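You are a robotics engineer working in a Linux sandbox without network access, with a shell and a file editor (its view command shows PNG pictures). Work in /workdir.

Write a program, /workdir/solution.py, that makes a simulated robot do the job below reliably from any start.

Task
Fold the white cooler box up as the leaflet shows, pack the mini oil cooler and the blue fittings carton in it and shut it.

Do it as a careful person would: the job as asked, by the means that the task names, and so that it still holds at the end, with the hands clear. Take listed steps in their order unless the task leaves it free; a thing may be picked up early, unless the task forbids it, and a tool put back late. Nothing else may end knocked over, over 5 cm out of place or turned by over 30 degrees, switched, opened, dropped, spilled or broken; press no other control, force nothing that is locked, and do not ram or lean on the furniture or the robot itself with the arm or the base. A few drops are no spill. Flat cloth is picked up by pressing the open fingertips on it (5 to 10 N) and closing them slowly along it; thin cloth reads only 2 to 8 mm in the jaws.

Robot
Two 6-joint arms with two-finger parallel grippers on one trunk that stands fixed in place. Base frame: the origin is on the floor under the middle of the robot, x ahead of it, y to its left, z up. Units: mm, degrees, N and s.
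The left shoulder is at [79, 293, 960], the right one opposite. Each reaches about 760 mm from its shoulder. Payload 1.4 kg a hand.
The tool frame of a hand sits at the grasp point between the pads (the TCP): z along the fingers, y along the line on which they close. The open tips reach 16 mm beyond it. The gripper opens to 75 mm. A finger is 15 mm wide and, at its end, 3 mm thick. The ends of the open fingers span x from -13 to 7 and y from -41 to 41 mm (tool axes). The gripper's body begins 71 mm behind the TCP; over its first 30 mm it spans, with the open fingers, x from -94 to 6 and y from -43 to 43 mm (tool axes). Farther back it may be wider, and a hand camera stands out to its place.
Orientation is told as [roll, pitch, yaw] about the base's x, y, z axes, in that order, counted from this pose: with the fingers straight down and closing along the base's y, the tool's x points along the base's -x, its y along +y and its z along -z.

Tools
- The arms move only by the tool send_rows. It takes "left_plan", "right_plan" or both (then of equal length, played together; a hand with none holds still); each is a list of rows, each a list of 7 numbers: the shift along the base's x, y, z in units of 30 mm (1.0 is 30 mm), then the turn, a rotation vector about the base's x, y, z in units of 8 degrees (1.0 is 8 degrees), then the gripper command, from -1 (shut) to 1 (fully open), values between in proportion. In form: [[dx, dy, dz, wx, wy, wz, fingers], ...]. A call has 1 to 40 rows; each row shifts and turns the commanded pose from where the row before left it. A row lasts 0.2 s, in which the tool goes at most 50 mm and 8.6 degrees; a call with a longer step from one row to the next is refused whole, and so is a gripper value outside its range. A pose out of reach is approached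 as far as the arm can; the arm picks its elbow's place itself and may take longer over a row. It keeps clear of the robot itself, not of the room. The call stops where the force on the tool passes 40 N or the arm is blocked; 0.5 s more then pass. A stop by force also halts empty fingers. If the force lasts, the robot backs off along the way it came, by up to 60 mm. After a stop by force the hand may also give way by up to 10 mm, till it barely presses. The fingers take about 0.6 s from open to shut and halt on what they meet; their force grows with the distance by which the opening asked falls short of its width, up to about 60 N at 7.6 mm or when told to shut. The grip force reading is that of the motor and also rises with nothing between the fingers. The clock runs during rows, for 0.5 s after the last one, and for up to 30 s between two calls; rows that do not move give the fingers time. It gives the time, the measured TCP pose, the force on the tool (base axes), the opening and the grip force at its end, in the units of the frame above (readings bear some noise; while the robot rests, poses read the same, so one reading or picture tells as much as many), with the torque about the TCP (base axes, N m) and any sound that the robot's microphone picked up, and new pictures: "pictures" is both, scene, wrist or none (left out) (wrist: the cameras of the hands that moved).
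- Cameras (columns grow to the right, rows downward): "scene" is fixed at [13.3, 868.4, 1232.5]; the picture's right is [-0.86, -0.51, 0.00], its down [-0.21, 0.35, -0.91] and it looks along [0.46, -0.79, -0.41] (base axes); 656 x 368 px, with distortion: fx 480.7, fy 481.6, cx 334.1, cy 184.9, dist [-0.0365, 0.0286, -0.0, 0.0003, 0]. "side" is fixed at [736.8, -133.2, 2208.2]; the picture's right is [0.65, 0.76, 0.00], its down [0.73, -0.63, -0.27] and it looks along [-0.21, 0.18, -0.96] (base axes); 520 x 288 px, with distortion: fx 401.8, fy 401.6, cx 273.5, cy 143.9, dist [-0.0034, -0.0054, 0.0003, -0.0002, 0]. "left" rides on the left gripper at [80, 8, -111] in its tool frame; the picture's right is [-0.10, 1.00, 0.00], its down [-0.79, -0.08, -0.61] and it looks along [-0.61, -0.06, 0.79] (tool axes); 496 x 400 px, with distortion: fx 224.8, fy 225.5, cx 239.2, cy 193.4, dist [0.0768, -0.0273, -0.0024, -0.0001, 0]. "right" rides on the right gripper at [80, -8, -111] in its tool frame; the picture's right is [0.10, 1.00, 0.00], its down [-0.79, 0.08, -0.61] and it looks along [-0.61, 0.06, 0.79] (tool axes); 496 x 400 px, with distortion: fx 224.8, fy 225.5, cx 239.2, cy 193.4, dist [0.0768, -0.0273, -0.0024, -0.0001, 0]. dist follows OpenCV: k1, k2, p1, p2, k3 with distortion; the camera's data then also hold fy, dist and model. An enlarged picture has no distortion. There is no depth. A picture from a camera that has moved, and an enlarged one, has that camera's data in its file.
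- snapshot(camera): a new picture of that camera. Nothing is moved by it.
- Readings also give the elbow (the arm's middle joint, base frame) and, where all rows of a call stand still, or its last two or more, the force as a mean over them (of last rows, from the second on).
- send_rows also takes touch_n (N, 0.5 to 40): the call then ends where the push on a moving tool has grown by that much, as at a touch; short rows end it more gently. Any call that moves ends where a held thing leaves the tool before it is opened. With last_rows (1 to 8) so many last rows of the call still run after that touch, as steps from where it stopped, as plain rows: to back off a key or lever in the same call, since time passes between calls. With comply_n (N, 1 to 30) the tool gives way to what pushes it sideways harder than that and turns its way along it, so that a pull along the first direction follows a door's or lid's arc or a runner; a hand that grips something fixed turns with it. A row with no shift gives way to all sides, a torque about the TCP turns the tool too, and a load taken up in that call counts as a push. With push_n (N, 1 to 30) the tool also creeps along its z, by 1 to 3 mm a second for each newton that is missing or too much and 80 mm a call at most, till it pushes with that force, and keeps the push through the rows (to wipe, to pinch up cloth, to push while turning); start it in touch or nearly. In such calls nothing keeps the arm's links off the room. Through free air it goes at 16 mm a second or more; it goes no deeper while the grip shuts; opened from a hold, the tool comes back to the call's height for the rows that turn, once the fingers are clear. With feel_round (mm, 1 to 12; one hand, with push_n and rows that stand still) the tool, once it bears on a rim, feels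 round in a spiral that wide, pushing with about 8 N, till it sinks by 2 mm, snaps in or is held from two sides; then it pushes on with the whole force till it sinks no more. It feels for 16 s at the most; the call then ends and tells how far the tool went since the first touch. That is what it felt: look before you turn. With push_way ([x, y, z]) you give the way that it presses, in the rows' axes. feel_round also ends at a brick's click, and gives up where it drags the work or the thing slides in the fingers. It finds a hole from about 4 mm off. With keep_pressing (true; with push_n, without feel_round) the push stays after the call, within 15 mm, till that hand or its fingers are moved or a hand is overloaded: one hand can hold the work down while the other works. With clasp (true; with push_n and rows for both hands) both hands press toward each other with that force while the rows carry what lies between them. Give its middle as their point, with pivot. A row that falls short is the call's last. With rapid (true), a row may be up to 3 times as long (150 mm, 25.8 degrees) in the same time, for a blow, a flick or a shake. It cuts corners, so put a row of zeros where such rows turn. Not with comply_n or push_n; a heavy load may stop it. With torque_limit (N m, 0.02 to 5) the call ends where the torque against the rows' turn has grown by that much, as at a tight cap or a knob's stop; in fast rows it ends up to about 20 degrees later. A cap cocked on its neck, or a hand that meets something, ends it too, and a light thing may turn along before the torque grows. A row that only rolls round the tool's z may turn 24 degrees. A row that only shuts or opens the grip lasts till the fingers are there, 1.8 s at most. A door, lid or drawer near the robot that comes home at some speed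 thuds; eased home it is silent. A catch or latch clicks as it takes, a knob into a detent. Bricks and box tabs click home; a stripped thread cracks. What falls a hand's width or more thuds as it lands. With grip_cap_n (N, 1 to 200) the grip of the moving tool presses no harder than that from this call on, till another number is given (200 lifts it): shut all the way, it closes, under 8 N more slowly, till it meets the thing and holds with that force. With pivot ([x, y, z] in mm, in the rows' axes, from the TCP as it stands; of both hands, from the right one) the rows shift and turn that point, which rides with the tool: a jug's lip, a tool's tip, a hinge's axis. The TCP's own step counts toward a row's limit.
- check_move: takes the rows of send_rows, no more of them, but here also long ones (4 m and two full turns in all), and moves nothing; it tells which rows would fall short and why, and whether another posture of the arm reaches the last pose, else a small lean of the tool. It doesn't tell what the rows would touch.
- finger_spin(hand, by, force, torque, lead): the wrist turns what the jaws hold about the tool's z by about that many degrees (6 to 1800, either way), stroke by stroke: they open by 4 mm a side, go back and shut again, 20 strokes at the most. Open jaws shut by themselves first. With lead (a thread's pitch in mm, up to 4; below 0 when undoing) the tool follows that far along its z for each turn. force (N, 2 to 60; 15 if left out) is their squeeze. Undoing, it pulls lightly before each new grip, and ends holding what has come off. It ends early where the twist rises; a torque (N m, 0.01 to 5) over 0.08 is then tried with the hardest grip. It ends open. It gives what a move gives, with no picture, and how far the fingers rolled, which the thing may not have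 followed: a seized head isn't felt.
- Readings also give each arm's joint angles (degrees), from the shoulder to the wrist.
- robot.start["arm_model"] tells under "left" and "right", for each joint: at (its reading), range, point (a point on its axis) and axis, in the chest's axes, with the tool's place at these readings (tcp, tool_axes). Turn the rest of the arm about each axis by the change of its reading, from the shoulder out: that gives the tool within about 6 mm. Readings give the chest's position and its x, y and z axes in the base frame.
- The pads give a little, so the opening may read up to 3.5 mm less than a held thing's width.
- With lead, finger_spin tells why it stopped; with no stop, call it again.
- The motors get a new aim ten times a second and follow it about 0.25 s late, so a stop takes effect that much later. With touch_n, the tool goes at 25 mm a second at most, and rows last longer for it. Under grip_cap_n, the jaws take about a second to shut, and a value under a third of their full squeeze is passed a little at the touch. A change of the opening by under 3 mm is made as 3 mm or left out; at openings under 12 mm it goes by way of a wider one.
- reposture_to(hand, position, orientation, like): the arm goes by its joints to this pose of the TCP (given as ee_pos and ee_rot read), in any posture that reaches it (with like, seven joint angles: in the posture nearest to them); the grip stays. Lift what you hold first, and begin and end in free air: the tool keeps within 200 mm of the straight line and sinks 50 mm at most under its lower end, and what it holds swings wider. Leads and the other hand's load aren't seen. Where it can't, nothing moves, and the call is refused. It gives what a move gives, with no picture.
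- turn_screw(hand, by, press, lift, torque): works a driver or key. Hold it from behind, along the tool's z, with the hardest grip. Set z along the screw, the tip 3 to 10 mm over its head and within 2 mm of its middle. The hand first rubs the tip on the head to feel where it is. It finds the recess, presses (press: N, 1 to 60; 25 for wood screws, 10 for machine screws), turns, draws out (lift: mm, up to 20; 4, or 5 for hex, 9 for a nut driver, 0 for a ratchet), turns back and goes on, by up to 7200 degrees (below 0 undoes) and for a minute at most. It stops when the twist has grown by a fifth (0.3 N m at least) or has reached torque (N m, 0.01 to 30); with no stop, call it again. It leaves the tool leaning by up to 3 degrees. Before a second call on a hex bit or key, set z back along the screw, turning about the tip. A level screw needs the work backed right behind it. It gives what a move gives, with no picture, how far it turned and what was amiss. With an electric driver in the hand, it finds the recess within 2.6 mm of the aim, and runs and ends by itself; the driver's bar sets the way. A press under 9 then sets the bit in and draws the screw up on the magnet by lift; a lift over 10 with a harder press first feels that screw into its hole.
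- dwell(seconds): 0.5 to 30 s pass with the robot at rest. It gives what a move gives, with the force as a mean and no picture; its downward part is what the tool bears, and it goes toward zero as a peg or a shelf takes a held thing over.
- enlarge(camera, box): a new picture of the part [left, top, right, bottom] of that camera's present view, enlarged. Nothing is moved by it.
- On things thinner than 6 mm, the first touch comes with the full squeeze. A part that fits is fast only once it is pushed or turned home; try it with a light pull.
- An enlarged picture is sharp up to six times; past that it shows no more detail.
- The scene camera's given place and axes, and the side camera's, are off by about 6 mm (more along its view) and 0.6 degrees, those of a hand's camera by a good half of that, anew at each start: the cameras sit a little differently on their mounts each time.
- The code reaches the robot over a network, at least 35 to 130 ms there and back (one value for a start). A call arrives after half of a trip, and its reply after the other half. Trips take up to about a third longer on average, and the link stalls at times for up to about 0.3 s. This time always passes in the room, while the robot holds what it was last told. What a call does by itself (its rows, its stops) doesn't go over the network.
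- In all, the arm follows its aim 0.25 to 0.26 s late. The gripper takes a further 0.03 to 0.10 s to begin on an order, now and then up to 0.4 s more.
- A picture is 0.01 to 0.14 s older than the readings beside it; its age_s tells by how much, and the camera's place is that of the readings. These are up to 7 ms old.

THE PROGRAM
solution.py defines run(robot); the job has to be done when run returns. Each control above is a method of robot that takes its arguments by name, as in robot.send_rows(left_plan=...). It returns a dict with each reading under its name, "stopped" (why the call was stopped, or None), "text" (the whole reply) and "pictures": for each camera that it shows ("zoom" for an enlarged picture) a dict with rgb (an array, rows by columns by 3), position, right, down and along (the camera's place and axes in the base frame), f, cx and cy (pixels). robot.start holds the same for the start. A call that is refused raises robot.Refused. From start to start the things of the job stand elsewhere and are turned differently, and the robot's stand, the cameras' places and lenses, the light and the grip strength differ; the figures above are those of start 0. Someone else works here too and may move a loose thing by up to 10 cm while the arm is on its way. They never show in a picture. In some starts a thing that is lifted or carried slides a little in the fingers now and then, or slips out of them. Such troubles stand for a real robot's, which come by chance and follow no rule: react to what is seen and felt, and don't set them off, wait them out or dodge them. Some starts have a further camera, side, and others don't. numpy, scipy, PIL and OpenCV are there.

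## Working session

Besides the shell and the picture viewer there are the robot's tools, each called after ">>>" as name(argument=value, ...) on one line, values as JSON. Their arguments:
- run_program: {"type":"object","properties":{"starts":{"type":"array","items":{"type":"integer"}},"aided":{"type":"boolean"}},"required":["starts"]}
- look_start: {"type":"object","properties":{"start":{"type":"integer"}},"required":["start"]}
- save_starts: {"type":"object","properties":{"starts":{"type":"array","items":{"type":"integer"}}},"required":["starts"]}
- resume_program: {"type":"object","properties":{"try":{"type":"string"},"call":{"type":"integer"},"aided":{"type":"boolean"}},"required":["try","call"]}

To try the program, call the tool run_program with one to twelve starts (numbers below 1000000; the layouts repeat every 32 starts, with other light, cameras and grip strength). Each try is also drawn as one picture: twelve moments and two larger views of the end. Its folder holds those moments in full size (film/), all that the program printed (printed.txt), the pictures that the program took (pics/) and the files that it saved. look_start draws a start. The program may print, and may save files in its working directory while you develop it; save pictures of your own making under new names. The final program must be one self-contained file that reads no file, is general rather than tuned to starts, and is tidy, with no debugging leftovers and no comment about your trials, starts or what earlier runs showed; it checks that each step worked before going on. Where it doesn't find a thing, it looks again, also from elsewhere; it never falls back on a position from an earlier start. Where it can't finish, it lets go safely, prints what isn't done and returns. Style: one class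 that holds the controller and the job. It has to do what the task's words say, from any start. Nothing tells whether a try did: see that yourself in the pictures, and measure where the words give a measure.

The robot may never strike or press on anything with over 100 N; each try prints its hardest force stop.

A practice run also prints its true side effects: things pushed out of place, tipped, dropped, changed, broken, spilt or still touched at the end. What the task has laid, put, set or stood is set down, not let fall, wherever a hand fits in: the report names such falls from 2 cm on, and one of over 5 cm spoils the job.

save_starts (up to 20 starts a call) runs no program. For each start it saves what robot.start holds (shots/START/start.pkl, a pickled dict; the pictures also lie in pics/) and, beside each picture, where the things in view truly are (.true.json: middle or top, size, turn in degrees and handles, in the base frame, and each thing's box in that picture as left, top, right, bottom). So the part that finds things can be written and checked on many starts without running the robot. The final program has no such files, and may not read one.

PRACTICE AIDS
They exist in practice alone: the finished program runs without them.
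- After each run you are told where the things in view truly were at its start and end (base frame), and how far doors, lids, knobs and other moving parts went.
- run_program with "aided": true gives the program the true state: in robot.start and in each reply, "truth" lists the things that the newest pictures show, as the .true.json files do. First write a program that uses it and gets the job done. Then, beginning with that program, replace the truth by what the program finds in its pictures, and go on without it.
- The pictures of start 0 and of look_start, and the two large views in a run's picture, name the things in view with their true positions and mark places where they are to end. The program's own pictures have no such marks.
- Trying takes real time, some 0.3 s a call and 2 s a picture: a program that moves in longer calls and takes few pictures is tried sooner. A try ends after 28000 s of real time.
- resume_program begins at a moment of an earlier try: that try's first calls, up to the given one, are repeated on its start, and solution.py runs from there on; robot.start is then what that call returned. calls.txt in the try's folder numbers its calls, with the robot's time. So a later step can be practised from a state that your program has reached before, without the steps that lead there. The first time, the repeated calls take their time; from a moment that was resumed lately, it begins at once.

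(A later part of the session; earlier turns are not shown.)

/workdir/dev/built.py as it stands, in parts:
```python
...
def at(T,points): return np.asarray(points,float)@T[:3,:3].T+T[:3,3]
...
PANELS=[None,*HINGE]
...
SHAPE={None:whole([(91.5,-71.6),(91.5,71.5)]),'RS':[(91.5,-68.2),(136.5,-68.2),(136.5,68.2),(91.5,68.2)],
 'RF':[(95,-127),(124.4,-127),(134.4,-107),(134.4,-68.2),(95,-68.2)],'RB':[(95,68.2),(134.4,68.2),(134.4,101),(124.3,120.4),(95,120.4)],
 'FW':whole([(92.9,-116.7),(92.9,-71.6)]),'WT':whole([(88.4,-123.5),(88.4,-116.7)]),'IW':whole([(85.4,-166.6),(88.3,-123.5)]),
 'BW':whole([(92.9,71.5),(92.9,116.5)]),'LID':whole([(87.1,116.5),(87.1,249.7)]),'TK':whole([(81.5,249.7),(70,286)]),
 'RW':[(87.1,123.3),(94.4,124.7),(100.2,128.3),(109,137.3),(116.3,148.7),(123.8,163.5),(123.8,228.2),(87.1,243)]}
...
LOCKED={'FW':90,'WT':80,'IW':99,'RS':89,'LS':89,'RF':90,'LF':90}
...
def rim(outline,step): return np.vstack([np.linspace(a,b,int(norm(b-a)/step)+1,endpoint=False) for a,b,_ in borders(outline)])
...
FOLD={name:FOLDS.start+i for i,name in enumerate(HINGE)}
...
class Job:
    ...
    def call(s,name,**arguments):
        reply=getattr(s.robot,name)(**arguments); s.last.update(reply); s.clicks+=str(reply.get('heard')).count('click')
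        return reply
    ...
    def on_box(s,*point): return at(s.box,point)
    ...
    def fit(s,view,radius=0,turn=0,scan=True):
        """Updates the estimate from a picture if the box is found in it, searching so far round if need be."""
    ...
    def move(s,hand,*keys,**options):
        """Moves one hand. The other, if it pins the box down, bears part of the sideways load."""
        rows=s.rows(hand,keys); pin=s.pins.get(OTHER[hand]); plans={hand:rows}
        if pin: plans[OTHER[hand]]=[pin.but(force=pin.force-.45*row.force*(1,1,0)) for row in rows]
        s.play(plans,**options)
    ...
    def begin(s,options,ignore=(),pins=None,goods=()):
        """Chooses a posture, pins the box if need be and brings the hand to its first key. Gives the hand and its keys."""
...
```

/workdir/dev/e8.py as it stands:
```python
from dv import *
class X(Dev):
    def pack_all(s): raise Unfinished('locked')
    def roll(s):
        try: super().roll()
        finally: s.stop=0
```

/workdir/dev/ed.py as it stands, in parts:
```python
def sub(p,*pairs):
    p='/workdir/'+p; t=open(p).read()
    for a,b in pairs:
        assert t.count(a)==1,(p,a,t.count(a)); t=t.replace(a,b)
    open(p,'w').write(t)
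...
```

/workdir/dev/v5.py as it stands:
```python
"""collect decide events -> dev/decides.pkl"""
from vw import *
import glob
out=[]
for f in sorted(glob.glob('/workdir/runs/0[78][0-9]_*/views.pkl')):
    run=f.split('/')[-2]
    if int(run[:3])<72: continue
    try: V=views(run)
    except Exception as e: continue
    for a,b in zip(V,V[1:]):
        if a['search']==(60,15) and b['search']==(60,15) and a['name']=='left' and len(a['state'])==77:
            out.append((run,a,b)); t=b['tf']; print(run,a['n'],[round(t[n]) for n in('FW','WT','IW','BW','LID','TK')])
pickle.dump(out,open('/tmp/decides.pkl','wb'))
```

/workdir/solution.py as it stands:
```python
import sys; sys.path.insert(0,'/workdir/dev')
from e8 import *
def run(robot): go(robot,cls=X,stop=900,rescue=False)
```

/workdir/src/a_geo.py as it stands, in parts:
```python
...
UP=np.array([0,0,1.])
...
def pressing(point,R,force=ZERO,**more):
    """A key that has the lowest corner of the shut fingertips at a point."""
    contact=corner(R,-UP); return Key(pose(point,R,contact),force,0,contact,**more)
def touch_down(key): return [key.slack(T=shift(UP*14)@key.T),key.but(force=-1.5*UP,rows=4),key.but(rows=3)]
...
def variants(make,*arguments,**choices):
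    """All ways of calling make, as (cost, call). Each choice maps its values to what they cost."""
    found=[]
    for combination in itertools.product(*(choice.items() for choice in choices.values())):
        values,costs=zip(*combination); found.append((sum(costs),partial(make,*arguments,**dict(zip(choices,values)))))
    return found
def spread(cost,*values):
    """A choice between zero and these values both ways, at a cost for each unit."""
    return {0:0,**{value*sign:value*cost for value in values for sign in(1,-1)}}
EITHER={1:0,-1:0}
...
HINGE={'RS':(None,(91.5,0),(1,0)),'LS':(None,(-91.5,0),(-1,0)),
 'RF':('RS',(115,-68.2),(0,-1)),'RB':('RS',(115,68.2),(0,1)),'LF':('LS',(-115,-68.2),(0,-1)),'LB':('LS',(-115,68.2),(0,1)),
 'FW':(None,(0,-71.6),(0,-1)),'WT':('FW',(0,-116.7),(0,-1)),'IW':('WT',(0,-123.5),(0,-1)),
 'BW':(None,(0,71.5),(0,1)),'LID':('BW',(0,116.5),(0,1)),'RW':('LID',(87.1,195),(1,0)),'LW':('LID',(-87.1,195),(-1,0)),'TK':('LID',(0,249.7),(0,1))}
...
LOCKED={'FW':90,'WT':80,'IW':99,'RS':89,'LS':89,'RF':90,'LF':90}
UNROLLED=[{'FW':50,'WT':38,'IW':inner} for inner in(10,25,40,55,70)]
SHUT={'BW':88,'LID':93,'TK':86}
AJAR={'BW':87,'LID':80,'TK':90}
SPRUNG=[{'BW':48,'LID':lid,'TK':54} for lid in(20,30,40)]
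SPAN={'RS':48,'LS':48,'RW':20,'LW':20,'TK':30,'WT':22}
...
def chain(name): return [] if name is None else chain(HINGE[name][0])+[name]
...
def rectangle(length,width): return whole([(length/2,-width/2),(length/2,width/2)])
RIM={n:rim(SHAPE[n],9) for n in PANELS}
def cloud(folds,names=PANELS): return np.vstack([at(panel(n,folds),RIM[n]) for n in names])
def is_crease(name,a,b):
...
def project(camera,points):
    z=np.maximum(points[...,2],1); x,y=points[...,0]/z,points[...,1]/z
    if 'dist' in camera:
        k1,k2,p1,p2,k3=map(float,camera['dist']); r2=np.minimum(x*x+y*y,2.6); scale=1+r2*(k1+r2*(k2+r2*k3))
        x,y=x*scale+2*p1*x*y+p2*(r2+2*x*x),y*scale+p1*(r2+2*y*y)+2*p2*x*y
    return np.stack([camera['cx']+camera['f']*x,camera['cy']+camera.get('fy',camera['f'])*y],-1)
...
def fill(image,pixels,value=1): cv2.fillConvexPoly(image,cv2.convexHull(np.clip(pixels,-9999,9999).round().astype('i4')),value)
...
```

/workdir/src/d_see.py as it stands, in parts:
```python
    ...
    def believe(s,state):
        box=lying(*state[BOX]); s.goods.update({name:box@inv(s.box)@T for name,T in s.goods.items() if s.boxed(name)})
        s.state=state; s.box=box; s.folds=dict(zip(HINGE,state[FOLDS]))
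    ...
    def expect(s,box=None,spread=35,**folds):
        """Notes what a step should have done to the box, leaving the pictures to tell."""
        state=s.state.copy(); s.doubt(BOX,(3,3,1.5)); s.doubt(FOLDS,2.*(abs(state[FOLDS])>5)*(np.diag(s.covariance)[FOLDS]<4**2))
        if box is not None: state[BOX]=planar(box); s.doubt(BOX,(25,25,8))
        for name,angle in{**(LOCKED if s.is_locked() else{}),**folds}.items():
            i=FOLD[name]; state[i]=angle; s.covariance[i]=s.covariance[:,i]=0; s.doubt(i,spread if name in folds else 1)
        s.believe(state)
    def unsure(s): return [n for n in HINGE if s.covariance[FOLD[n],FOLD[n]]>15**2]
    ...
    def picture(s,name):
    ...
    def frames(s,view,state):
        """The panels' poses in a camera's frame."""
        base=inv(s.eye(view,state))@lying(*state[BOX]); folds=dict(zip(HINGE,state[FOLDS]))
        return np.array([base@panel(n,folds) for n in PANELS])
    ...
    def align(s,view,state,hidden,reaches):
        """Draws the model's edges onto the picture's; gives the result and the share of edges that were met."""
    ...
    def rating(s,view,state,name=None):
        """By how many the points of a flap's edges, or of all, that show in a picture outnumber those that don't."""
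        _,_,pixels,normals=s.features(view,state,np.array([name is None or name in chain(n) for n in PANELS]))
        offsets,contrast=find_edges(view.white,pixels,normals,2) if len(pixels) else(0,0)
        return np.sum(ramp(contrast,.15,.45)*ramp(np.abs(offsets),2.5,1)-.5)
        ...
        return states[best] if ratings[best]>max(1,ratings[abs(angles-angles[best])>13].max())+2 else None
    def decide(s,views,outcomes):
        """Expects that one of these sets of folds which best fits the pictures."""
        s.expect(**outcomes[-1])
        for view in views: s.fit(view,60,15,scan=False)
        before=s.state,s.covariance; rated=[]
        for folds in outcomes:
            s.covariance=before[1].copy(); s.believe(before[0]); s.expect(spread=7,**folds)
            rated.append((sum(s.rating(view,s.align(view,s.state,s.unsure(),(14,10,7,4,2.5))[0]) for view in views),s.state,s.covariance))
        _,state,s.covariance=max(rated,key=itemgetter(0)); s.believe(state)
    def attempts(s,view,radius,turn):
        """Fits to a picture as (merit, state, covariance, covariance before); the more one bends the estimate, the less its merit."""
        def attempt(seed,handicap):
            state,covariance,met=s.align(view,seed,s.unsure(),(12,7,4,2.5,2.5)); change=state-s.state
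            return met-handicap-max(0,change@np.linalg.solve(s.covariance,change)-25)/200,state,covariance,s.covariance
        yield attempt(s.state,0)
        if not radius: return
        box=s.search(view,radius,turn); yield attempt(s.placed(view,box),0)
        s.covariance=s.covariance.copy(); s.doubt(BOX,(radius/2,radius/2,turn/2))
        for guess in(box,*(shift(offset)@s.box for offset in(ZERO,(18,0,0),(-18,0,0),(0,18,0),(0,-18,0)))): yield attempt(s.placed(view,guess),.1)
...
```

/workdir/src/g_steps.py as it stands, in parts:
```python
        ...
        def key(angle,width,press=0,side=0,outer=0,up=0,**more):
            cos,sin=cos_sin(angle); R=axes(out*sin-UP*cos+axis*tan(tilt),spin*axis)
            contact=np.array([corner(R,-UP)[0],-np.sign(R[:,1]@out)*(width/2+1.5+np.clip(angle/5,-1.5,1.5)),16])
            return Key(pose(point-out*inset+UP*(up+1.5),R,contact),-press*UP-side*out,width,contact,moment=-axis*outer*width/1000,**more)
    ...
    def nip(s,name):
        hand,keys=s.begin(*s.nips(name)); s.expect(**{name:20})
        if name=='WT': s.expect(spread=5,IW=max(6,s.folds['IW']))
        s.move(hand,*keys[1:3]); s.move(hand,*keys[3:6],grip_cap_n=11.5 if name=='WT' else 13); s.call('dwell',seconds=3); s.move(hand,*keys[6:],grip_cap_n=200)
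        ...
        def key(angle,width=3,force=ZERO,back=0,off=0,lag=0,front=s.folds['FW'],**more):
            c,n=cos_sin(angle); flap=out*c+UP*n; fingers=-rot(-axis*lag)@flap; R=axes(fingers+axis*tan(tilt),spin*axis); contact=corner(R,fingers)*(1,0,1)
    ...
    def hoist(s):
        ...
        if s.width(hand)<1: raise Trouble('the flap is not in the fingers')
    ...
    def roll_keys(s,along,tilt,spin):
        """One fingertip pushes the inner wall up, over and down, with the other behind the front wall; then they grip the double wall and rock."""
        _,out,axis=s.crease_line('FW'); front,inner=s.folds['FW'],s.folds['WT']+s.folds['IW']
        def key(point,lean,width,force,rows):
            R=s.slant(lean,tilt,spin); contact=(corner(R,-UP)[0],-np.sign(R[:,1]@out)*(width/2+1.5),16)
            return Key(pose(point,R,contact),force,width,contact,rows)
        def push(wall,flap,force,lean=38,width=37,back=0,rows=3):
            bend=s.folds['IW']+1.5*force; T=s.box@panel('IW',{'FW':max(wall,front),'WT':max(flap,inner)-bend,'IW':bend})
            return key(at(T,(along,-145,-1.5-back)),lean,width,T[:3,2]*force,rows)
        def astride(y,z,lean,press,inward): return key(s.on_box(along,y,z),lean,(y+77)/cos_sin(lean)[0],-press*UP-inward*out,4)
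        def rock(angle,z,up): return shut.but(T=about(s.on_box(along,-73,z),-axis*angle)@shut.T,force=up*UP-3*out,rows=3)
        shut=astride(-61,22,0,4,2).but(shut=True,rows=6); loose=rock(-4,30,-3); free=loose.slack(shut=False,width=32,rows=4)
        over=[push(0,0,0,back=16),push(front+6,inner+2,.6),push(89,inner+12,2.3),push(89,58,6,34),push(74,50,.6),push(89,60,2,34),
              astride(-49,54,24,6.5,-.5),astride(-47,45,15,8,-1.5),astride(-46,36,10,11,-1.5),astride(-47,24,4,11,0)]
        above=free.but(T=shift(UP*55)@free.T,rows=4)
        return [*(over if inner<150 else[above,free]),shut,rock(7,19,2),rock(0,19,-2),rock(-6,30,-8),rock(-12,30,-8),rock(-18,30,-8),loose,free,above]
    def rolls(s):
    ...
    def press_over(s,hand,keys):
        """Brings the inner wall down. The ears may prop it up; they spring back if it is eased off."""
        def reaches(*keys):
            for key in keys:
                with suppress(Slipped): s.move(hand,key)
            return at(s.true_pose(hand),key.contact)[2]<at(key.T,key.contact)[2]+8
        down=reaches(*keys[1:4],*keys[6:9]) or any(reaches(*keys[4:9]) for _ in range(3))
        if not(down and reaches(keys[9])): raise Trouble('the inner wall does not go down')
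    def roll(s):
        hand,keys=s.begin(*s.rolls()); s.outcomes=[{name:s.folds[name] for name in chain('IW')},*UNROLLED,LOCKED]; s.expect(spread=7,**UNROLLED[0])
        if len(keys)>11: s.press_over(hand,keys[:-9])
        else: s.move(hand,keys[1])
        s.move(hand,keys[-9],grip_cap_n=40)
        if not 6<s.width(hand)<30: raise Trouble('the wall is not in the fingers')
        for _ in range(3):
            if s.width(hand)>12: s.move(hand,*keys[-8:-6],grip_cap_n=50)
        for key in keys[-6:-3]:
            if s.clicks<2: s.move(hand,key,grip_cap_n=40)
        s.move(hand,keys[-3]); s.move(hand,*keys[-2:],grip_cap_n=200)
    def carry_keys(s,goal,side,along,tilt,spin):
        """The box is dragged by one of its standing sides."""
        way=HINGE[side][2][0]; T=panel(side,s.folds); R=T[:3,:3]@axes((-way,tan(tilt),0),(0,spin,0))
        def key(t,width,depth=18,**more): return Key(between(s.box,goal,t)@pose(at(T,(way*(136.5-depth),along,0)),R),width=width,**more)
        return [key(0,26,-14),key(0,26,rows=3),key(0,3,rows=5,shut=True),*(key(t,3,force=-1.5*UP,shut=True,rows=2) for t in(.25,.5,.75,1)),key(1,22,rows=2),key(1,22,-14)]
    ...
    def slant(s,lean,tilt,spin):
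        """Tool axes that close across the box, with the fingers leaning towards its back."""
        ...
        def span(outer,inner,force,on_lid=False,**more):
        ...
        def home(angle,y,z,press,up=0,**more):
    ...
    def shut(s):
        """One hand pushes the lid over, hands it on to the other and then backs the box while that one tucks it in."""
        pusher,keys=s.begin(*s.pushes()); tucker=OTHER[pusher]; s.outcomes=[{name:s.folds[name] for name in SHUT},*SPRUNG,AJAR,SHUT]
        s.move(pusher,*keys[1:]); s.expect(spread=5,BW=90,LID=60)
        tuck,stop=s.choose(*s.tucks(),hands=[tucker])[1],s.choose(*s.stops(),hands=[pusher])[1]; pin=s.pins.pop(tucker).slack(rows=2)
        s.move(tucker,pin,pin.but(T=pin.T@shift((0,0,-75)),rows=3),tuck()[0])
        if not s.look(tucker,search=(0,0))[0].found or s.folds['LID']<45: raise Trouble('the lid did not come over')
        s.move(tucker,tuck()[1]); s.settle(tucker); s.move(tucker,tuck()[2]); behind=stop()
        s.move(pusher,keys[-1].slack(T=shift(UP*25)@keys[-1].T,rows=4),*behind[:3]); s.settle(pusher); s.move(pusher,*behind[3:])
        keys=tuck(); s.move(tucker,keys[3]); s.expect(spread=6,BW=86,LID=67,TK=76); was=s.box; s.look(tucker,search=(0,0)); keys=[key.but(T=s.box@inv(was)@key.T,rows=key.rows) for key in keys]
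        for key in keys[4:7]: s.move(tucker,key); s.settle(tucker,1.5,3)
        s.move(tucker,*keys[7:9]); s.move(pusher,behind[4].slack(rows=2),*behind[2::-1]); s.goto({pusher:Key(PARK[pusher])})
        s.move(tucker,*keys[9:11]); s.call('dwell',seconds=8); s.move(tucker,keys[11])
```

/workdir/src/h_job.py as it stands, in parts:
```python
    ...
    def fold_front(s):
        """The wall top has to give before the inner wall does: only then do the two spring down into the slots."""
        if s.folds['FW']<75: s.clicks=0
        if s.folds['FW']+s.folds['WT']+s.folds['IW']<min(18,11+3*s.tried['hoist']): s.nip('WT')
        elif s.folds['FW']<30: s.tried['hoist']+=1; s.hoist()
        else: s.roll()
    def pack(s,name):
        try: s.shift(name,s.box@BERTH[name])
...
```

```bash
cd /workdir/dev; OMP_NUM_THREADS=1 python3 v5.py | tr -d ',' | paste - - - 
```

```text
075_start1 279 [90 78 101 0 0 0]	075_start1 584 [90 78 101 48 42 63]	075_start1 634 [90 78 101 49 45 64]
075_start1 681 [90 78 100 86 80 91]	075_start2 315 [90 78 100 0 0 0]	075_start2 573 [90 79 100 87 95 84]
075_start5 312 [90 79 100 0 0 0]	075_start5 559 [90 80 99 87 95 84]	075_start7 418 [90 79 100 0 0 0]
078_start3 282 [52 47 14 0 0 0]	078_start3 323 [52 48 16 0 0 0]	078_start3 343 [27 52 16 0 0 0]
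078_start6 300 [89 80 99 0 0 0]	078_start6 523 [89 82 98 87 95 84]	078_start8 282 [52 32 69 0 0 0]
078_start8 323 [52 32 69 0 0 0]	078_start8 347 [28 32 69 0 0 0]	078_start8 370 [21 31 68 0 0 0]
078_start8 390 [20 31 68 0 0 0]	078_start8 433 [22 32 69 0 0 0]	078_start8 457 [18 31 68 0 0 0]
078_start8 479 [18 31 68 0 0 0]	078_start8 505 [18 31 68 0 0 0]	078_start9 354 [90 78 100 0 0 0]
078_start9 590 [90 80 100 87 95 83]	080_start11 304 [44 11 4 0 0 0]	080_start12 284 [90 79 100 0 0 0]
080_start3 319 [90 77 102 0 0 0]	080_start8 275 [90 77 102 0 0 0]	
```

```bash
cd /workdir/dev; cat > v6.py <<'E'
"""offline test of decide"""
from vw import *
import time
D=pickle.load(open('/tmp/decides.pkl','rb'))
def setup(a,b,cls=Off):
    s=cls(a); s.clicks=0; s.outcomes=[1]; va=s.view; s.rec=b; s.last=b['last']; vb=s.picture('right'); return s,[va,vb]
def cover(s,view,state):
    mask=np.zeros(view.seen.shape,'u1')
    for T,name in zip(s.frames(view,state),PANELS): fill(mask,project(view.camera,at(T,rim(SHAPE[name],999))))
    return view.votes['card'][mask>0].sum()
if __name__=='__main__':
  for run,a,b in D:
    t=b['tf']
    if t['BW']>5: continue
    s,V=setup(a,b); t0=time.time(); s.expect(**LOCKED); ok=[s.fit(v,60,15,scan=False) for v in V]; R=[]
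    for f in range(10,91,5):
        for i in range(0,181,10):
            st=s.state.copy(); st[[FOLD['FW'],FOLD['WT'],FOLD['IW']]]=f,i/2,i/2; R.append((sum(cover(s,v,st) for v in V),f,i))
    R.sort(reverse=True); st=s.state.copy(); st[[FOLD['FW'],FOLD['WT'],FOLD['IW']]]=90,80,99; L=sum(cover(s,v,st) for v in V)
    print(run,a['n'],[round(t[n]) for n in('FW','WT','IW')],ok,'L%.0f'%(L-R[0][0]),' '.join('%d,%d:%.0f'%(f,i,r-R[0][0]) for r,f,i in R[:6]),'%.1fs'%(time.time()-t0),flush=True)
E
OMP_NUM_THREADS=1 python3 v6.py
```

```text
075_start1 279 [90, 78, 101] [True, True] L-25 85,110:0 85,130:-0 85,120:-0 85,100:-0 85,180:-0 85,170:-0 10.7s
075_start2 315 [90, 78, 100] [True, True] L-18 85,100:0 85,150:-0 85,120:-0 85,110:-0 85,180:-1 85,170:-1 10.5s
075_start5 312 [90, 79, 100] [True, True] L0 90,180:0 90,170:0 90,160:0 90,150:0 90,140:0 90,130:0 10.9s
075_start7 418 [90, 79, 100] [True, True] L0 90,180:0 90,170:0 90,160:0 90,150:0 90,140:0 90,130:0 10.6s
078_start3 282 [52, 47, 14] [True, True] L-1491 50,70:0 55,60:-128 45,70:-192 40,80:-215 50,60:-216 45,80:-271 10.1s
078_start3 323 [52, 48, 16] [True, True] L-1228 50,70:0 55,60:-170 50,80:-227 45,80:-239 50,90:-242 50,100:-277 11.2s
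078_start3 343 [27, 52, 16] [True, True] L-2880 30,70:0 25,70:-92 30,60:-216 25,80:-220 20,80:-221 35,60:-222 11.1s
078_start6 300 [89, 80, 99] [True, True] L-21 85,150:0 85,120:0 85,110:0 85,100:-0 85,180:-0 85,170:-0 11.0s
078_start8 282 [52, 32, 69] [True, True] L-1311 50,80:0 50,90:-25 50,100:-55 50,110:-65 55,70:-89 45,100:-90 12.3s
078_start8 323 [52, 32, 69] [True, True] L-1321 50,80:0 50,90:-25 55,70:-42 50,100:-61 55,80:-65 50,110:-70 12.2s
078_start8 347 [28, 32, 69] [True, True] L-1379 20,180:0 20,170:-17 15,170:-30 15,180:-31 20,160:-34 20,150:-34 11.6s
078_start8 370 [21, 31, 68] [True, True] L-1914 20,100:0 15,110:-13 10,110:-19 15,100:-82 25,100:-84 15,120:-120 11.2s
078_start8 390 [20, 31, 68] [True, True] L-1844 20,100:0 15,100:-1 10,110:-43 15,110:-55 10,170:-96 10,160:-98 10.3s
078_start8 433 [22, 32, 69] [True, True] L-2058 10,110:0 15,110:-1 15,100:-96 25,100:-97 20,100:-107 15,120:-147 12.3s
078_start8 457 [18, 31, 68] [True, True] L-2136 15,100:0 10,100:-109 20,100:-135 10,110:-152 15,110:-227 20,90:-262 13.7s
078_start8 479 [18, 31, 68] [True, True] L-2373 15,100:0 10,100:-34 20,100:-145 10,110:-174 20,90:-229 25,90:-258 10.1s
078_start8 505 [18, 31, 68] [True, True] L-2173 15,100:0 10,100:-58 20,100:-123 10,110:-191 25,90:-220 20,90:-226 8.7s
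078_start9 354 [90, 78, 100] [True, True] L0 90,180:0 90,170:0 90,160:0 90,150:0 90,140:0 90,130:0 10.9s
080_start11 304 [44, 11, 4] [True, True] L-4021 45,10:0 50,0:-15 40,20:-40 50,10:-121 35,30:-123 45,20:-132 11.0s
080_start12 284 [90, 79, 100] [True, True] L-80 85,180:0 85,170:0 85,160:0 85,150:0 85,140:0 85,130:0 10.5s
080_start3 319 [90, 77, 102] [True, True] L0 90,180:0 90,170:0 90,160:0 90,150:0 90,140:0 90,130:0 11.2s
080_start8 275 [90, 77, 102] [True, True] L-24 85,180:0 85,170:0 85,160:0 85,150:0 85,140:0 85,130:0 11.1s
```

```bash
cd /workdir; python3 - <<'E'
import sys; sys.path.insert(0,'dev')
from ed import *
sub('src/a_geo.py',("UNROLLED=[{'FW':50,'WT':38,'IW':inner} for inner in(10,25,40,55,70)]","UNROLLED=[{'FW':wall,'WT':inner/2,'IW':inner/2} for wall in range(10,81,7) for inner in range(0,151,15)]"),
 ("SPRUNG=[{'BW':48,'LID':lid,'TK':54} for lid in(20,30,40)]","SPRUNG=[{'BW':wall,'LID':lid,'TK':56} for wall in range(13,84,7) for lid in range(0,71,10)]"),
 ("RIM={n:rim(SHAPE[n],9) for n in PANELS}","RIM={n:rim(SHAPE[n],9) for n in PANELS}\nCORNERS={n:rim(SHAPE[n],np.inf) for n in PANELS}"))
span('src/d_see.py',"    def decide(s,views,outcomes):","    def attempts(",'''    def cover(s,view,state):
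        """By how many the pixels of card within the box's silhouette outnumber the others."""
        mask=np.zeros(view.seen.shape,'u1')
        for frame,name in zip(s.frames(view,state),PANELS): fill(mask,project(view.camera,at(frame,CORNERS[name])))
        return view.votes['card'][mask>0].sum()
    def decide(s,views,outcomes):
        """Expects that one of these sets of folds which best fits the pictures. The last one is the likeliest."""
        def suppose(folds): s.covariance=covariance.copy(); s.believe(state); s.expect(spread=7,**folds)
        def roughly(folds): suppose(folds); return sum(s.cover(view,s.state) for view in views)
        def closely(folds):
            suppose(folds); fits=[(view,s.align(view,s.state,s.unsure(),(14,10,7,4,2.5))[0]) for view in views]
            return sum(s.rating(*fit)+s.cover(*fit)/60 for fit in fits)+5*(folds is outcomes[-1])
        s.expect(**outcomes[-1])
        for view in views: s.fit(view,60,15,scan=False)
        state,covariance=s.state,s.covariance; suppose(max(sorted(outcomes[:-2],key=roughly)[-7:]+outcomes[-2:],key=closely))
''')
sub('src/g_steps.py',("s.outcomes=[{name:s.folds[name] for name in chain('IW')},*UNROLLED,LOCKED]; s.expect(spread=7,**UNROLLED[0])","s.outcomes=[*UNROLLED,{name:s.folds[name] for name in chain('IW')},LOCKED]; s.expect(spread=7,FW=50,WT=38,IW=10)"),
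 ("s.outcomes=[{name:s.folds[name] for name in SHUT},*SPRUNG,AJAR,SHUT]","s.outcomes=[*SPRUNG,AJAR,SHUT]"))
E
python3 dev/build.py; cd dev; cat > v7.py <<'E'
from v6 import *
for run,a,b in D:
    t=b['tf']; s,V=setup(a,b); t0=time.time(); lid=t['BW']>5; N=('BW','LID','TK') if lid else('FW','WT','IW')
    s.decide(V,[*SPRUNG,AJAR,SHUT] if lid else[*UNROLLED,{'FW':38,'WT':8,'IW':20},LOCKED]); d=[round(s.folds[n]) for n in N]; t1=time.time()-t0
    ok=[s.fit(v,120,40) for v in V]
    print(run,a['n'],[round(t[n]) for n in N],d,[round(s.folds[n]) for n in N],ok,'%.1fs'%t1,flush=True)
E
OMP_NUM_THREADS=1 python3 v7.py
```

```text
075_start1 279 [90, 78, 101] [90, 80, 99] [89, 80, 99] [True, True] 5.7s
075_start1 584 [48, 42, 63] [48, 40, 56] [49, 41, 64] [True, True] 8.6s
075_start1 634 [49, 45, 64] [34, 60, 56] [49, 45, 64] [True, True] 8.5s
075_start1 681 [86, 80, 91] [87, 80, 90] [86, 80, 90] [True, True] 6.8s
075_start2 315 [90, 78, 100] [90, 80, 99] [90, 80, 99] [True, True] 5.5s
075_start2 573 [87, 95, 84] [83, 70, 56] [87, 96, 62] [True, True] 6.5s
075_start5 312 [90, 79, 100] [90, 80, 99] [89, 80, 99] [True, True] 5.5s
075_start5 559 [87, 95, 84] [88, 93, 86] [87, 97, 86] [True, True] 5.6s
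075_start7 418 [90, 79, 100] [90, 80, 99] [90, 80, 99] [True, True] 5.4s
078_start3 282 [52, 47, 14] [45, 38, 38] [52, 33, 29] [True, True] 5.3s
078_start3 323 [52, 48, 16] [45, 45, 45] [52, 33, 32] [True, True] 5.3s
078_start3 343 [27, 52, 16] [38, 8, 20] [30, 31, 36] [True, True] 5.5s
078_start6 300 [89, 80, 99] [90, 80, 99] [89, 80, 99] [True, True] 5.2s
078_start6 523 [87, 95, 84] [88, 93, 86] [88, 95, 86] [True, True] 5.4s
078_start8 282 [52, 32, 69] [45, 52, 52] [53, 42, 58] [True, True] 5.5s
078_start8 323 [52, 32, 69] [45, 52, 52] [53, 42, 58] [True, True] 5.7s
078_start8 347 [28, 32, 69] [24, 52, 52] [23, 49, 53] [True, True] 5.6s
078_start8 370 [21, 31, 68] [17, 52, 52] [17, 49, 52] [True, True] 5.5s
078_start8 390 [20, 31, 68] [17, 52, 52] [16, 48, 51] [True, True] 5.8s
078_start8 433 [22, 32, 69] [24, 52, 52] [18, 49, 53] [True, True] 5.6s
078_start8 457 [18, 31, 68] [10, 60, 60] [14, 48, 50] [True, True] 5.6s
078_start8 479 [18, 31, 68] [10, 52, 52] [14, 47, 52] [True, True] 5.5s
078_start8 505 [18, 31, 68] [17, 52, 52] [14, 47, 52] [True, True] 5.0s
078_start9 354 [90, 78, 100] [90, 80, 99] [89, 80, 99] [True, True] 5.3s
078_start9 590 [87, 95, 83] [88, 93, 86] [88, 95, 86] [True, True] 5.8s
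080_start11 304 [44, 11, 4] [31, 15, 15] [43, 8, 8] [True, True] 5.7s
080_start12 284 [90, 79, 100] [90, 80, 99] [89, 80, 99] [True, True] 5.8s
080_start3 319 [90, 77, 102] [90, 80, 99] [90, 80, 99] [True, True] 5.5s
080_start8 275 [90, 77, 102] [90, 80, 99] [90, 80, 99] [True, True] 5.6s
```

```bash
cd /workdir; python3 - <<'E'
import sys; sys.path.insert(0,'dev')
from ed import *
sub('src/d_see.py',("""            return sum(s.rating(*fit)+s.cover(*fit)/60 for fit in fits)+5*(folds is outcomes[-1])
""","""            merit=sum(s.rating(*fit)+s.cover(*fit)/60 for fit in fits)+5*(folds is outcomes[-1])
            return merit,{name:np.mean([fitted[FOLD[name]] for _,fitted in fits]) for name in folds}
"""),("state,covariance=s.state,s.covariance; suppose(max(sorted(outcomes[:-2],key=roughly)[-7:]+outcomes[-2:],key=closely))",
"state,covariance=s.state,s.covariance; likely=sorted(outcomes[:-2],key=roughly)[-7:]+outcomes[-2:]; suppose(max(map(closely,likely),key=itemgetter(0))[1])"))
sub('src/g_steps.py',("def push(wall,flap,force,lean=38,width=37,back=0,rows=3):","def push(wall,flap,force,lean=38,width=37,y=-145,back=0,rows=3):"),
("key(at(T,(along,-145,-1.5-back))","key(at(T,(along,y,-1.5-back))"),
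("over=[push(0,0,0,back=16),push(front+6,inner+2,.6),push(89,inner+12,2.3),push(89,58,6,34),push(74,50,.6),push(89,60,2,34),",
 "over=[push(0,0,0,y=-168,back=16),push(0,0,0,back=9,rows=2),push(front+6,inner+2,.6,rows=2),push(front/2+47,inner+7,1.5,rows=2),push(89,inner+12,2.3,rows=2),\n              push(89,58,6,34),push(74,50,.6),push(89,60,2,34),"),
("down=reaches(*keys[1:4],*keys[6:9]) or any(reaches(*keys[4:9]) for _ in range(3))\n        if not(down and reaches(keys[9]))","down=reaches(*keys[1:6],*keys[8:11]) or any(reaches(*keys[6:11]) for _ in range(3))\n        if not(down and reaches(keys[11]))"),
("rock(-12,30,-8),rock(-18,30,-8),loose","rock(-12,30,-8),loose"),
("""        if len(keys)>11: s.press_over(hand,keys[:-9])
        else: s.move(hand,keys[1])
        s.move(hand,keys[-9],grip_cap_n=40)""","""        if len(keys)>10: s.press_over(hand,keys[:-8])
        else: s.move(hand,keys[1])
        s.move(hand,keys[-8],grip_cap_n=40)"""),
("s.move(hand,*keys[-8:-6],grip_cap_n=50)","s.move(hand,*keys[-7:-5],grip_cap_n=50)"),
("for key in keys[-6:-3]:","for key in keys[-5:-3]:"),
("    def carry_keys(s,","""    def seat_keys(s,along,tilt,spin):
        \"\"\"The shut fingertips press on the wall top, which drives the tabs home.\"\"\"
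        return touch_down(pressing(s.on_box(along,-67,48),s.slant(0,tilt,spin),-26*UP))
    def seats(s): return variants(s.seat_keys,along=spread(.05,30),tilt=spread(.15,12,25),spin=EITHER),HINGE
    def seat(s):
        hand,keys=s.begin(*s.seats()); s.move(hand,*keys[1:]); s.call('dwell',seconds=1)
    def carry_keys(s,"""))
sub('src/h_job.py',("""        if s.folds['FW']<75: s.clicks=0
        if s.folds['FW']+s.folds['WT']+s.folds['IW']<min(18,11+3*s.tried['hoist']): s.nip('WT')
        elif s.folds['FW']<30: s.tried['hoist']+=1; s.hoist()
        else: s.roll()
""","""        wall,inner=s.folds['FW'],s.folds['WT']+s.folds['IW']
        if wall<75: s.clicks=0
        if wall+inner<min(18,11+3*s.tried['hoist']): s.nip('WT')
        elif wall<30 and inner<50: s.tried['hoist']+=1; s.hoist()
        elif wall>80 and inner>165 and s.tried['seat']%3<2: s.tried['seat']+=1; s.seat()
        else: s.tried['seat']=0; s.roll()
"""))
E
python3 dev/build.py; cat dev/dry2.py | head -50; (cd dev; OMP_NUM_THREADS=1 python3 v7.py | awk '{print $1,$2,$3,$4,$5,$9,$10,$11}' | tr -d ',' | paste - - -)
```

```text
"""kinematic dry run of the whole job with nominal outcomes: dry2.py layout..."""
import sys,pickle,time,json,glob; sys.path.insert(0,'/workdir/dev'); import build
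from built import *
from multiprocessing import Pool
np.set_printoptions(precision=0,suppress=True,linewidth=200)
ENV={0:(202,-209,(739,344),(671,-68),510),1:(299,-330,(792,322),(664,-52),416),2:(242,-196,(777,338),(677,-68),532),3:(233,-302,(758,322),(796,-93),429),4:(202,-299,(774,166),(774,-268),429),5:(246,-302,(646,285),(742,-131),416),
 6:(210,-200,(735,300),(765,-130),530),7:(200,-200,(720,300),(755,-115),530),8:(230,-355,(755,200),(740,-235),380),9:(245,-195,(755,325),(745,-100),535),10:(245,-350,(815,130),(800,-300),380),11:(255,-245,(775,245),(790,-170),480),
 12:(250,-300,(795,210),(820,-220),425),13:(205,-345,(780,160),(690,-255),375),14:(195,-290,(725,180),(750,-270),425),15:(205,-245,(775,250),(750,-180),480),16:(255,-165,(765,380),(735,-40),570),17:(245,-215,(750,315),(735,-115),520),18:(255,-255,(740,230),(810,-220),470),19:(240,-160,(800,400),(800,-25),565)}
class Fake:
    class Refused(Exception): pass
    def __init__(s,n): s.start=pickle.load(open(f'/workdir/shots/{n}/start.pkl','rb')); s.T={h:tool_pose(s.start,h) for h in HANDS}; s.w={h:75. for h in HANDS}; s.t=0; s.n=0; s.out=[]
    def reply(s):
        r={'stopped':None}; s.n+=1
        for h,T in s.T.items(): r[h+'_ee_pos']=T[:3,3]; r[h+'_ee_rot']=Rotation.from_matrix(T[:3,:3]@DOWN).as_euler('xyz',degrees=True); r[h+'_width']=s.w[h]
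        return r
    def send_rows(s,**k):
        H=[h for h in HANDS if h+'_plan' in k]; n=len(k[H[0]+'_plan']); assert 1<=n<=40; worst={}
        for i in range(n):
            for h in H:
                r=np.array(k[h+'_plan'][i]); assert norm(r[:3])*30<=50 and norm(r[3:6])*8<=8.6
                s.T[h]=TF(rot(r[3:6]*8)@s.T[h][:3,:3],s.T[h][:3,3]+30*r[:3]); s.w[h]=max((r[6]+1)*37.5,s.job.key[h].width)
                q=ik(h,s.T[h]); m=-99 if q is None else min((q-JOINT_LOW).min(),(JOINT_HIGH-q).min())
                if m<0: worst[h]=round(m)
            if not worst:
                S=[spheres(h,ik(h,s.T[h]),s.w[h]) for h in HANDS]; s.gap=min(s.gap,gap(*S)); s.plat=min(s.plat,off_platform(np.vstack(S)))
                for h in H:
                    if not s.job.key[h].force.any(): s.furn=min(s.furn,clearance(s.T[h],s.w[h],s.job.furniture))
        if worst: s.out.append('LIMIT%s'%worst)
        s.t+=n*.2+.6; return s.reply()
    def check_move(s,**k): assert len(next(iter(k.values())))<=40; return {}
    def dwell(s,seconds): s.t+=seconds; return s.reply()
class Dry(Job):
    def look(s,*hands,search=None): s.covariance=np.diag(DOUBT*0+.01); s.robot.t+=.5*len(hands); s.pics+=len(hands); return [SimpleNamespace(found=True) for h in hands]
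    def spot(s,*a): return True
    def settle(s,*a): s.robot.t+=.8
    def trim(s,*a): pass
    def miss(s,h): return ZERO
    def true_pose(s,h): return s.key[h].T if h in s.key else tool_pose(s.last,h)
    def survey(s):
        for _ in s.lookouts(): pass
        n=s.n; T={}; s.pics=12
        for f in glob.glob(f'/workdir/shots/{n}/pics/*.true.json'):
            for t in json.load(open(f))['things']: T[t['name']]=t
        g=lambda k:(*T[k]['centre'][:2],T[k]['yaw']); st=s.state.copy(); st[BOX]=g('white cooler box'); s.believe(st); s.goods={k:lying(*g(k),TABLE) for k in SIZE}
        near,right,a,b,shirt=ENV[n]; s.edges=np.array([near,right]); a,b=np.array([(*a,TABLE),(*b,TABLE)])
        leaf=footprint(np.array([a,b,a+(200,0,0),b+(200,0,0)])); s.blocked=leaf|footprint(np.array([(x,y,0) for x in(near+30,near+400) for y in(shirt,900)]))
        low=CHART[s.blocked&grown(~s.blocked,2)][::3]; s.furniture=np.vstack([low+UP*15,low+UP*42,*(np.linspace(a,b,28)+(.45*z,0,z) for z in range(60,200,25))])
    def choose(s,options,*a,**k):
        name=options[0][1].func.__name__[:-5]; arg=[x for x in options[0][1].args if isinstance(x,str)]
        try: r=super().choose(options,*a,**k)
075_start1 279 [90 78 101] [89 80 99]	075_start1 584 [48 42 63] [49 41 64]	075_start1 634 [49 45 64] [50 44 64]
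075_start1 681 [86 80 91] [86 80 90]	075_start2 315 [90 78 100] [90 80 99]	075_start2 573 [87 95 84] [86 97 69]
075_start5 312 [90 79 100] [89 80 99]	075_start5 559 [87 95 84] [87 97 86]	075_start7 418 [90 79 100] [90 79 99]
078_start3 282 [52 47 14] [52 34 28]	078_start3 323 [52 48 16] [52 35 30]	078_start3 343 [27 52 16] [30 31 36]
078_start6 300 [89 80 99] [89 80 99]	078_start6 523 [87 95 84] [89 95 86]	078_start8 282 [52 32 69] [53 41 59]
078_start8 323 [52 32 69] [53 41 59]	078_start8 347 [28 32 69] [24 48 54]	078_start8 370 [21 31 68] [18 48 53]
078_start8 390 [20 31 68] [16 47 51]	078_start8 433 [22 32 69] [18 49 53]	078_start8 457 [18 31 68] [15 47 52]
078_start8 479 [18 31 68] [14 47 52]	078_start8 505 [18 31 68] [14 46 52]	078_start9 354 [90 78 100] [89 80 99]
078_start9 590 [87 95 83] [88 95 86]	080_start11 304 [44 11 4] [44 7 8]	080_start12 284 [90 79 100] [89 80 99]
080_start3 319 [90 77 102] [90 80 99]	080_start8 275 [90 77 102] [90 80 99]	
```

```bash
cd /workdir; sed -n 50,90p dev/dry2.py | cut -c1-260
```

```text
        try: r=super().choose(options,*a,**k)
        except NoRoom:
            if name!='shift' or s.folds['FW']>80: s.robot.out.append('NOROOM-'+name+str(arg))
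            raise
        c=[c for c,m in options if m is r[1]][0]; s.robot.out.append('%s%s:%s%d'%(name,''.join(x[:2] for x in arg),r[0][0].upper(),c)); return r
    def slide(s,goal):
        try: super().slide(goal); s.robot.out.append('slide')
        except NoRoom: s.robot.out.append('NOROOM-slide'); raise
    def route(s,places):
        r=super().route(places); s.robot.out.append('>%s%s%s'%(r[1],'+via'*(len(r[2])-1),' HIT%d'%(s.swept(*r[2])&s.blocked).sum() if(s.swept(*r[2])&s.blocked).any() else'')); return r
    def roll(s): super().roll(); s.clicks=2
    def picture(s,h): return None
    def decide(s,views,outcomes): s.expect(**outcomes[-1])
    def review(s):
        R=s.robot
        if min(R.gap,R.plat,R.furn)<0: R.out.append('[gap%d plat%d furn%d]'%(R.gap,R.plat,R.furn))
        R.gap=R.plat=R.furn=99; super().review()
def one(n):
    R=Fake(n); R.gap=R.plat=R.furn=99; s=R.job=Dry(R); s.n=n; s.furniture=np.array([[2000,0,0.]]); t=time.time()
    try: s.work()
    except(Unfinished,Trouble) as e: R.out.append('UNFINISHED %r'%e)
    return '%d: %s | %d calls %d pics sim %d cpu %d'%(n,' '.join(k for k,_ in itertools.groupby(R.out))[:1100],R.n,s.pics,R.t,time.time()-t)
if __name__=='__main__':
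    with Pool(2) as p:
        for o in p.imap(one,map(int,sys.argv[1:])): print(o,flush=True)
```

```bash
cd /workdir; sed -i "s/    def roll(s): super().roll(); s.clicks=2/    def seat(s): super().seat(); s.clicks=2/" dev/dry2.py; OMP_NUM_THREADS=1 python3 dev/dry2.py 11 4 | cut -c1-900; printf "import sys; sys.path.insert(0,'/workdir/dev')\nfrom dv import *\ndef run(robot): go(robot,stop=1500,rescue=False)\n" > solution.py
```

```text
11: >(380, 215, -105) >(375, 90, -102) shiftbl:R0 slide nipLS:L0 turnLS:L2 >(380, 215, -105) carry:L0 nipRS:L0 turnRS:L2 >(352, 35, 9) shiftmi:R4 carry:R2 earRF:R0 earLF:R4 earLB:R0 earRB:L0 nipWT:R2 hoistWT:R7 roll:R1 seat:L0 shiftmi:R4 shiftbl:R0 >(528, 70, 54) carry:L1 nipRW:L0 turnRW:L6 nipLW:L0 turnLW:L1 nipTK:L3 turnTK:L3 >(410, 50, 10) carry:R0 liftTK:L2 push:L0 tuck:R1 stop:L0 | 292 calls 121 pics sim 717 cpu 73
4: >(355, 75, -50) >(365, 150, -90) >(355, 75, -50) slide nipRS:R2 turnRS:R5 >(365, 150, -90) carry:L0 nipLS:L0 turnLS:L2 >(352, 35, 9) shiftmi:R0 shiftbl:R0 carry:R2 earRF:R0 earLF:R4 earLB:R0 earRB:L0 nipWT:R2 hoistWT:R4 roll:R1 seat:L0 shiftmi:R0 shiftbl:R0 >(528, 70, 54) carry:L1 nipRW:L0 turnRW:L7 nipLW:L0 turnLW:L1 nipTK:L3 turnTK:L5 >(410, 50, 10) carry:R0 liftTK:L2 push:L0 tuck:R1 stop:L0 | 292 calls 121 pics sim 718 cpu 75
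```

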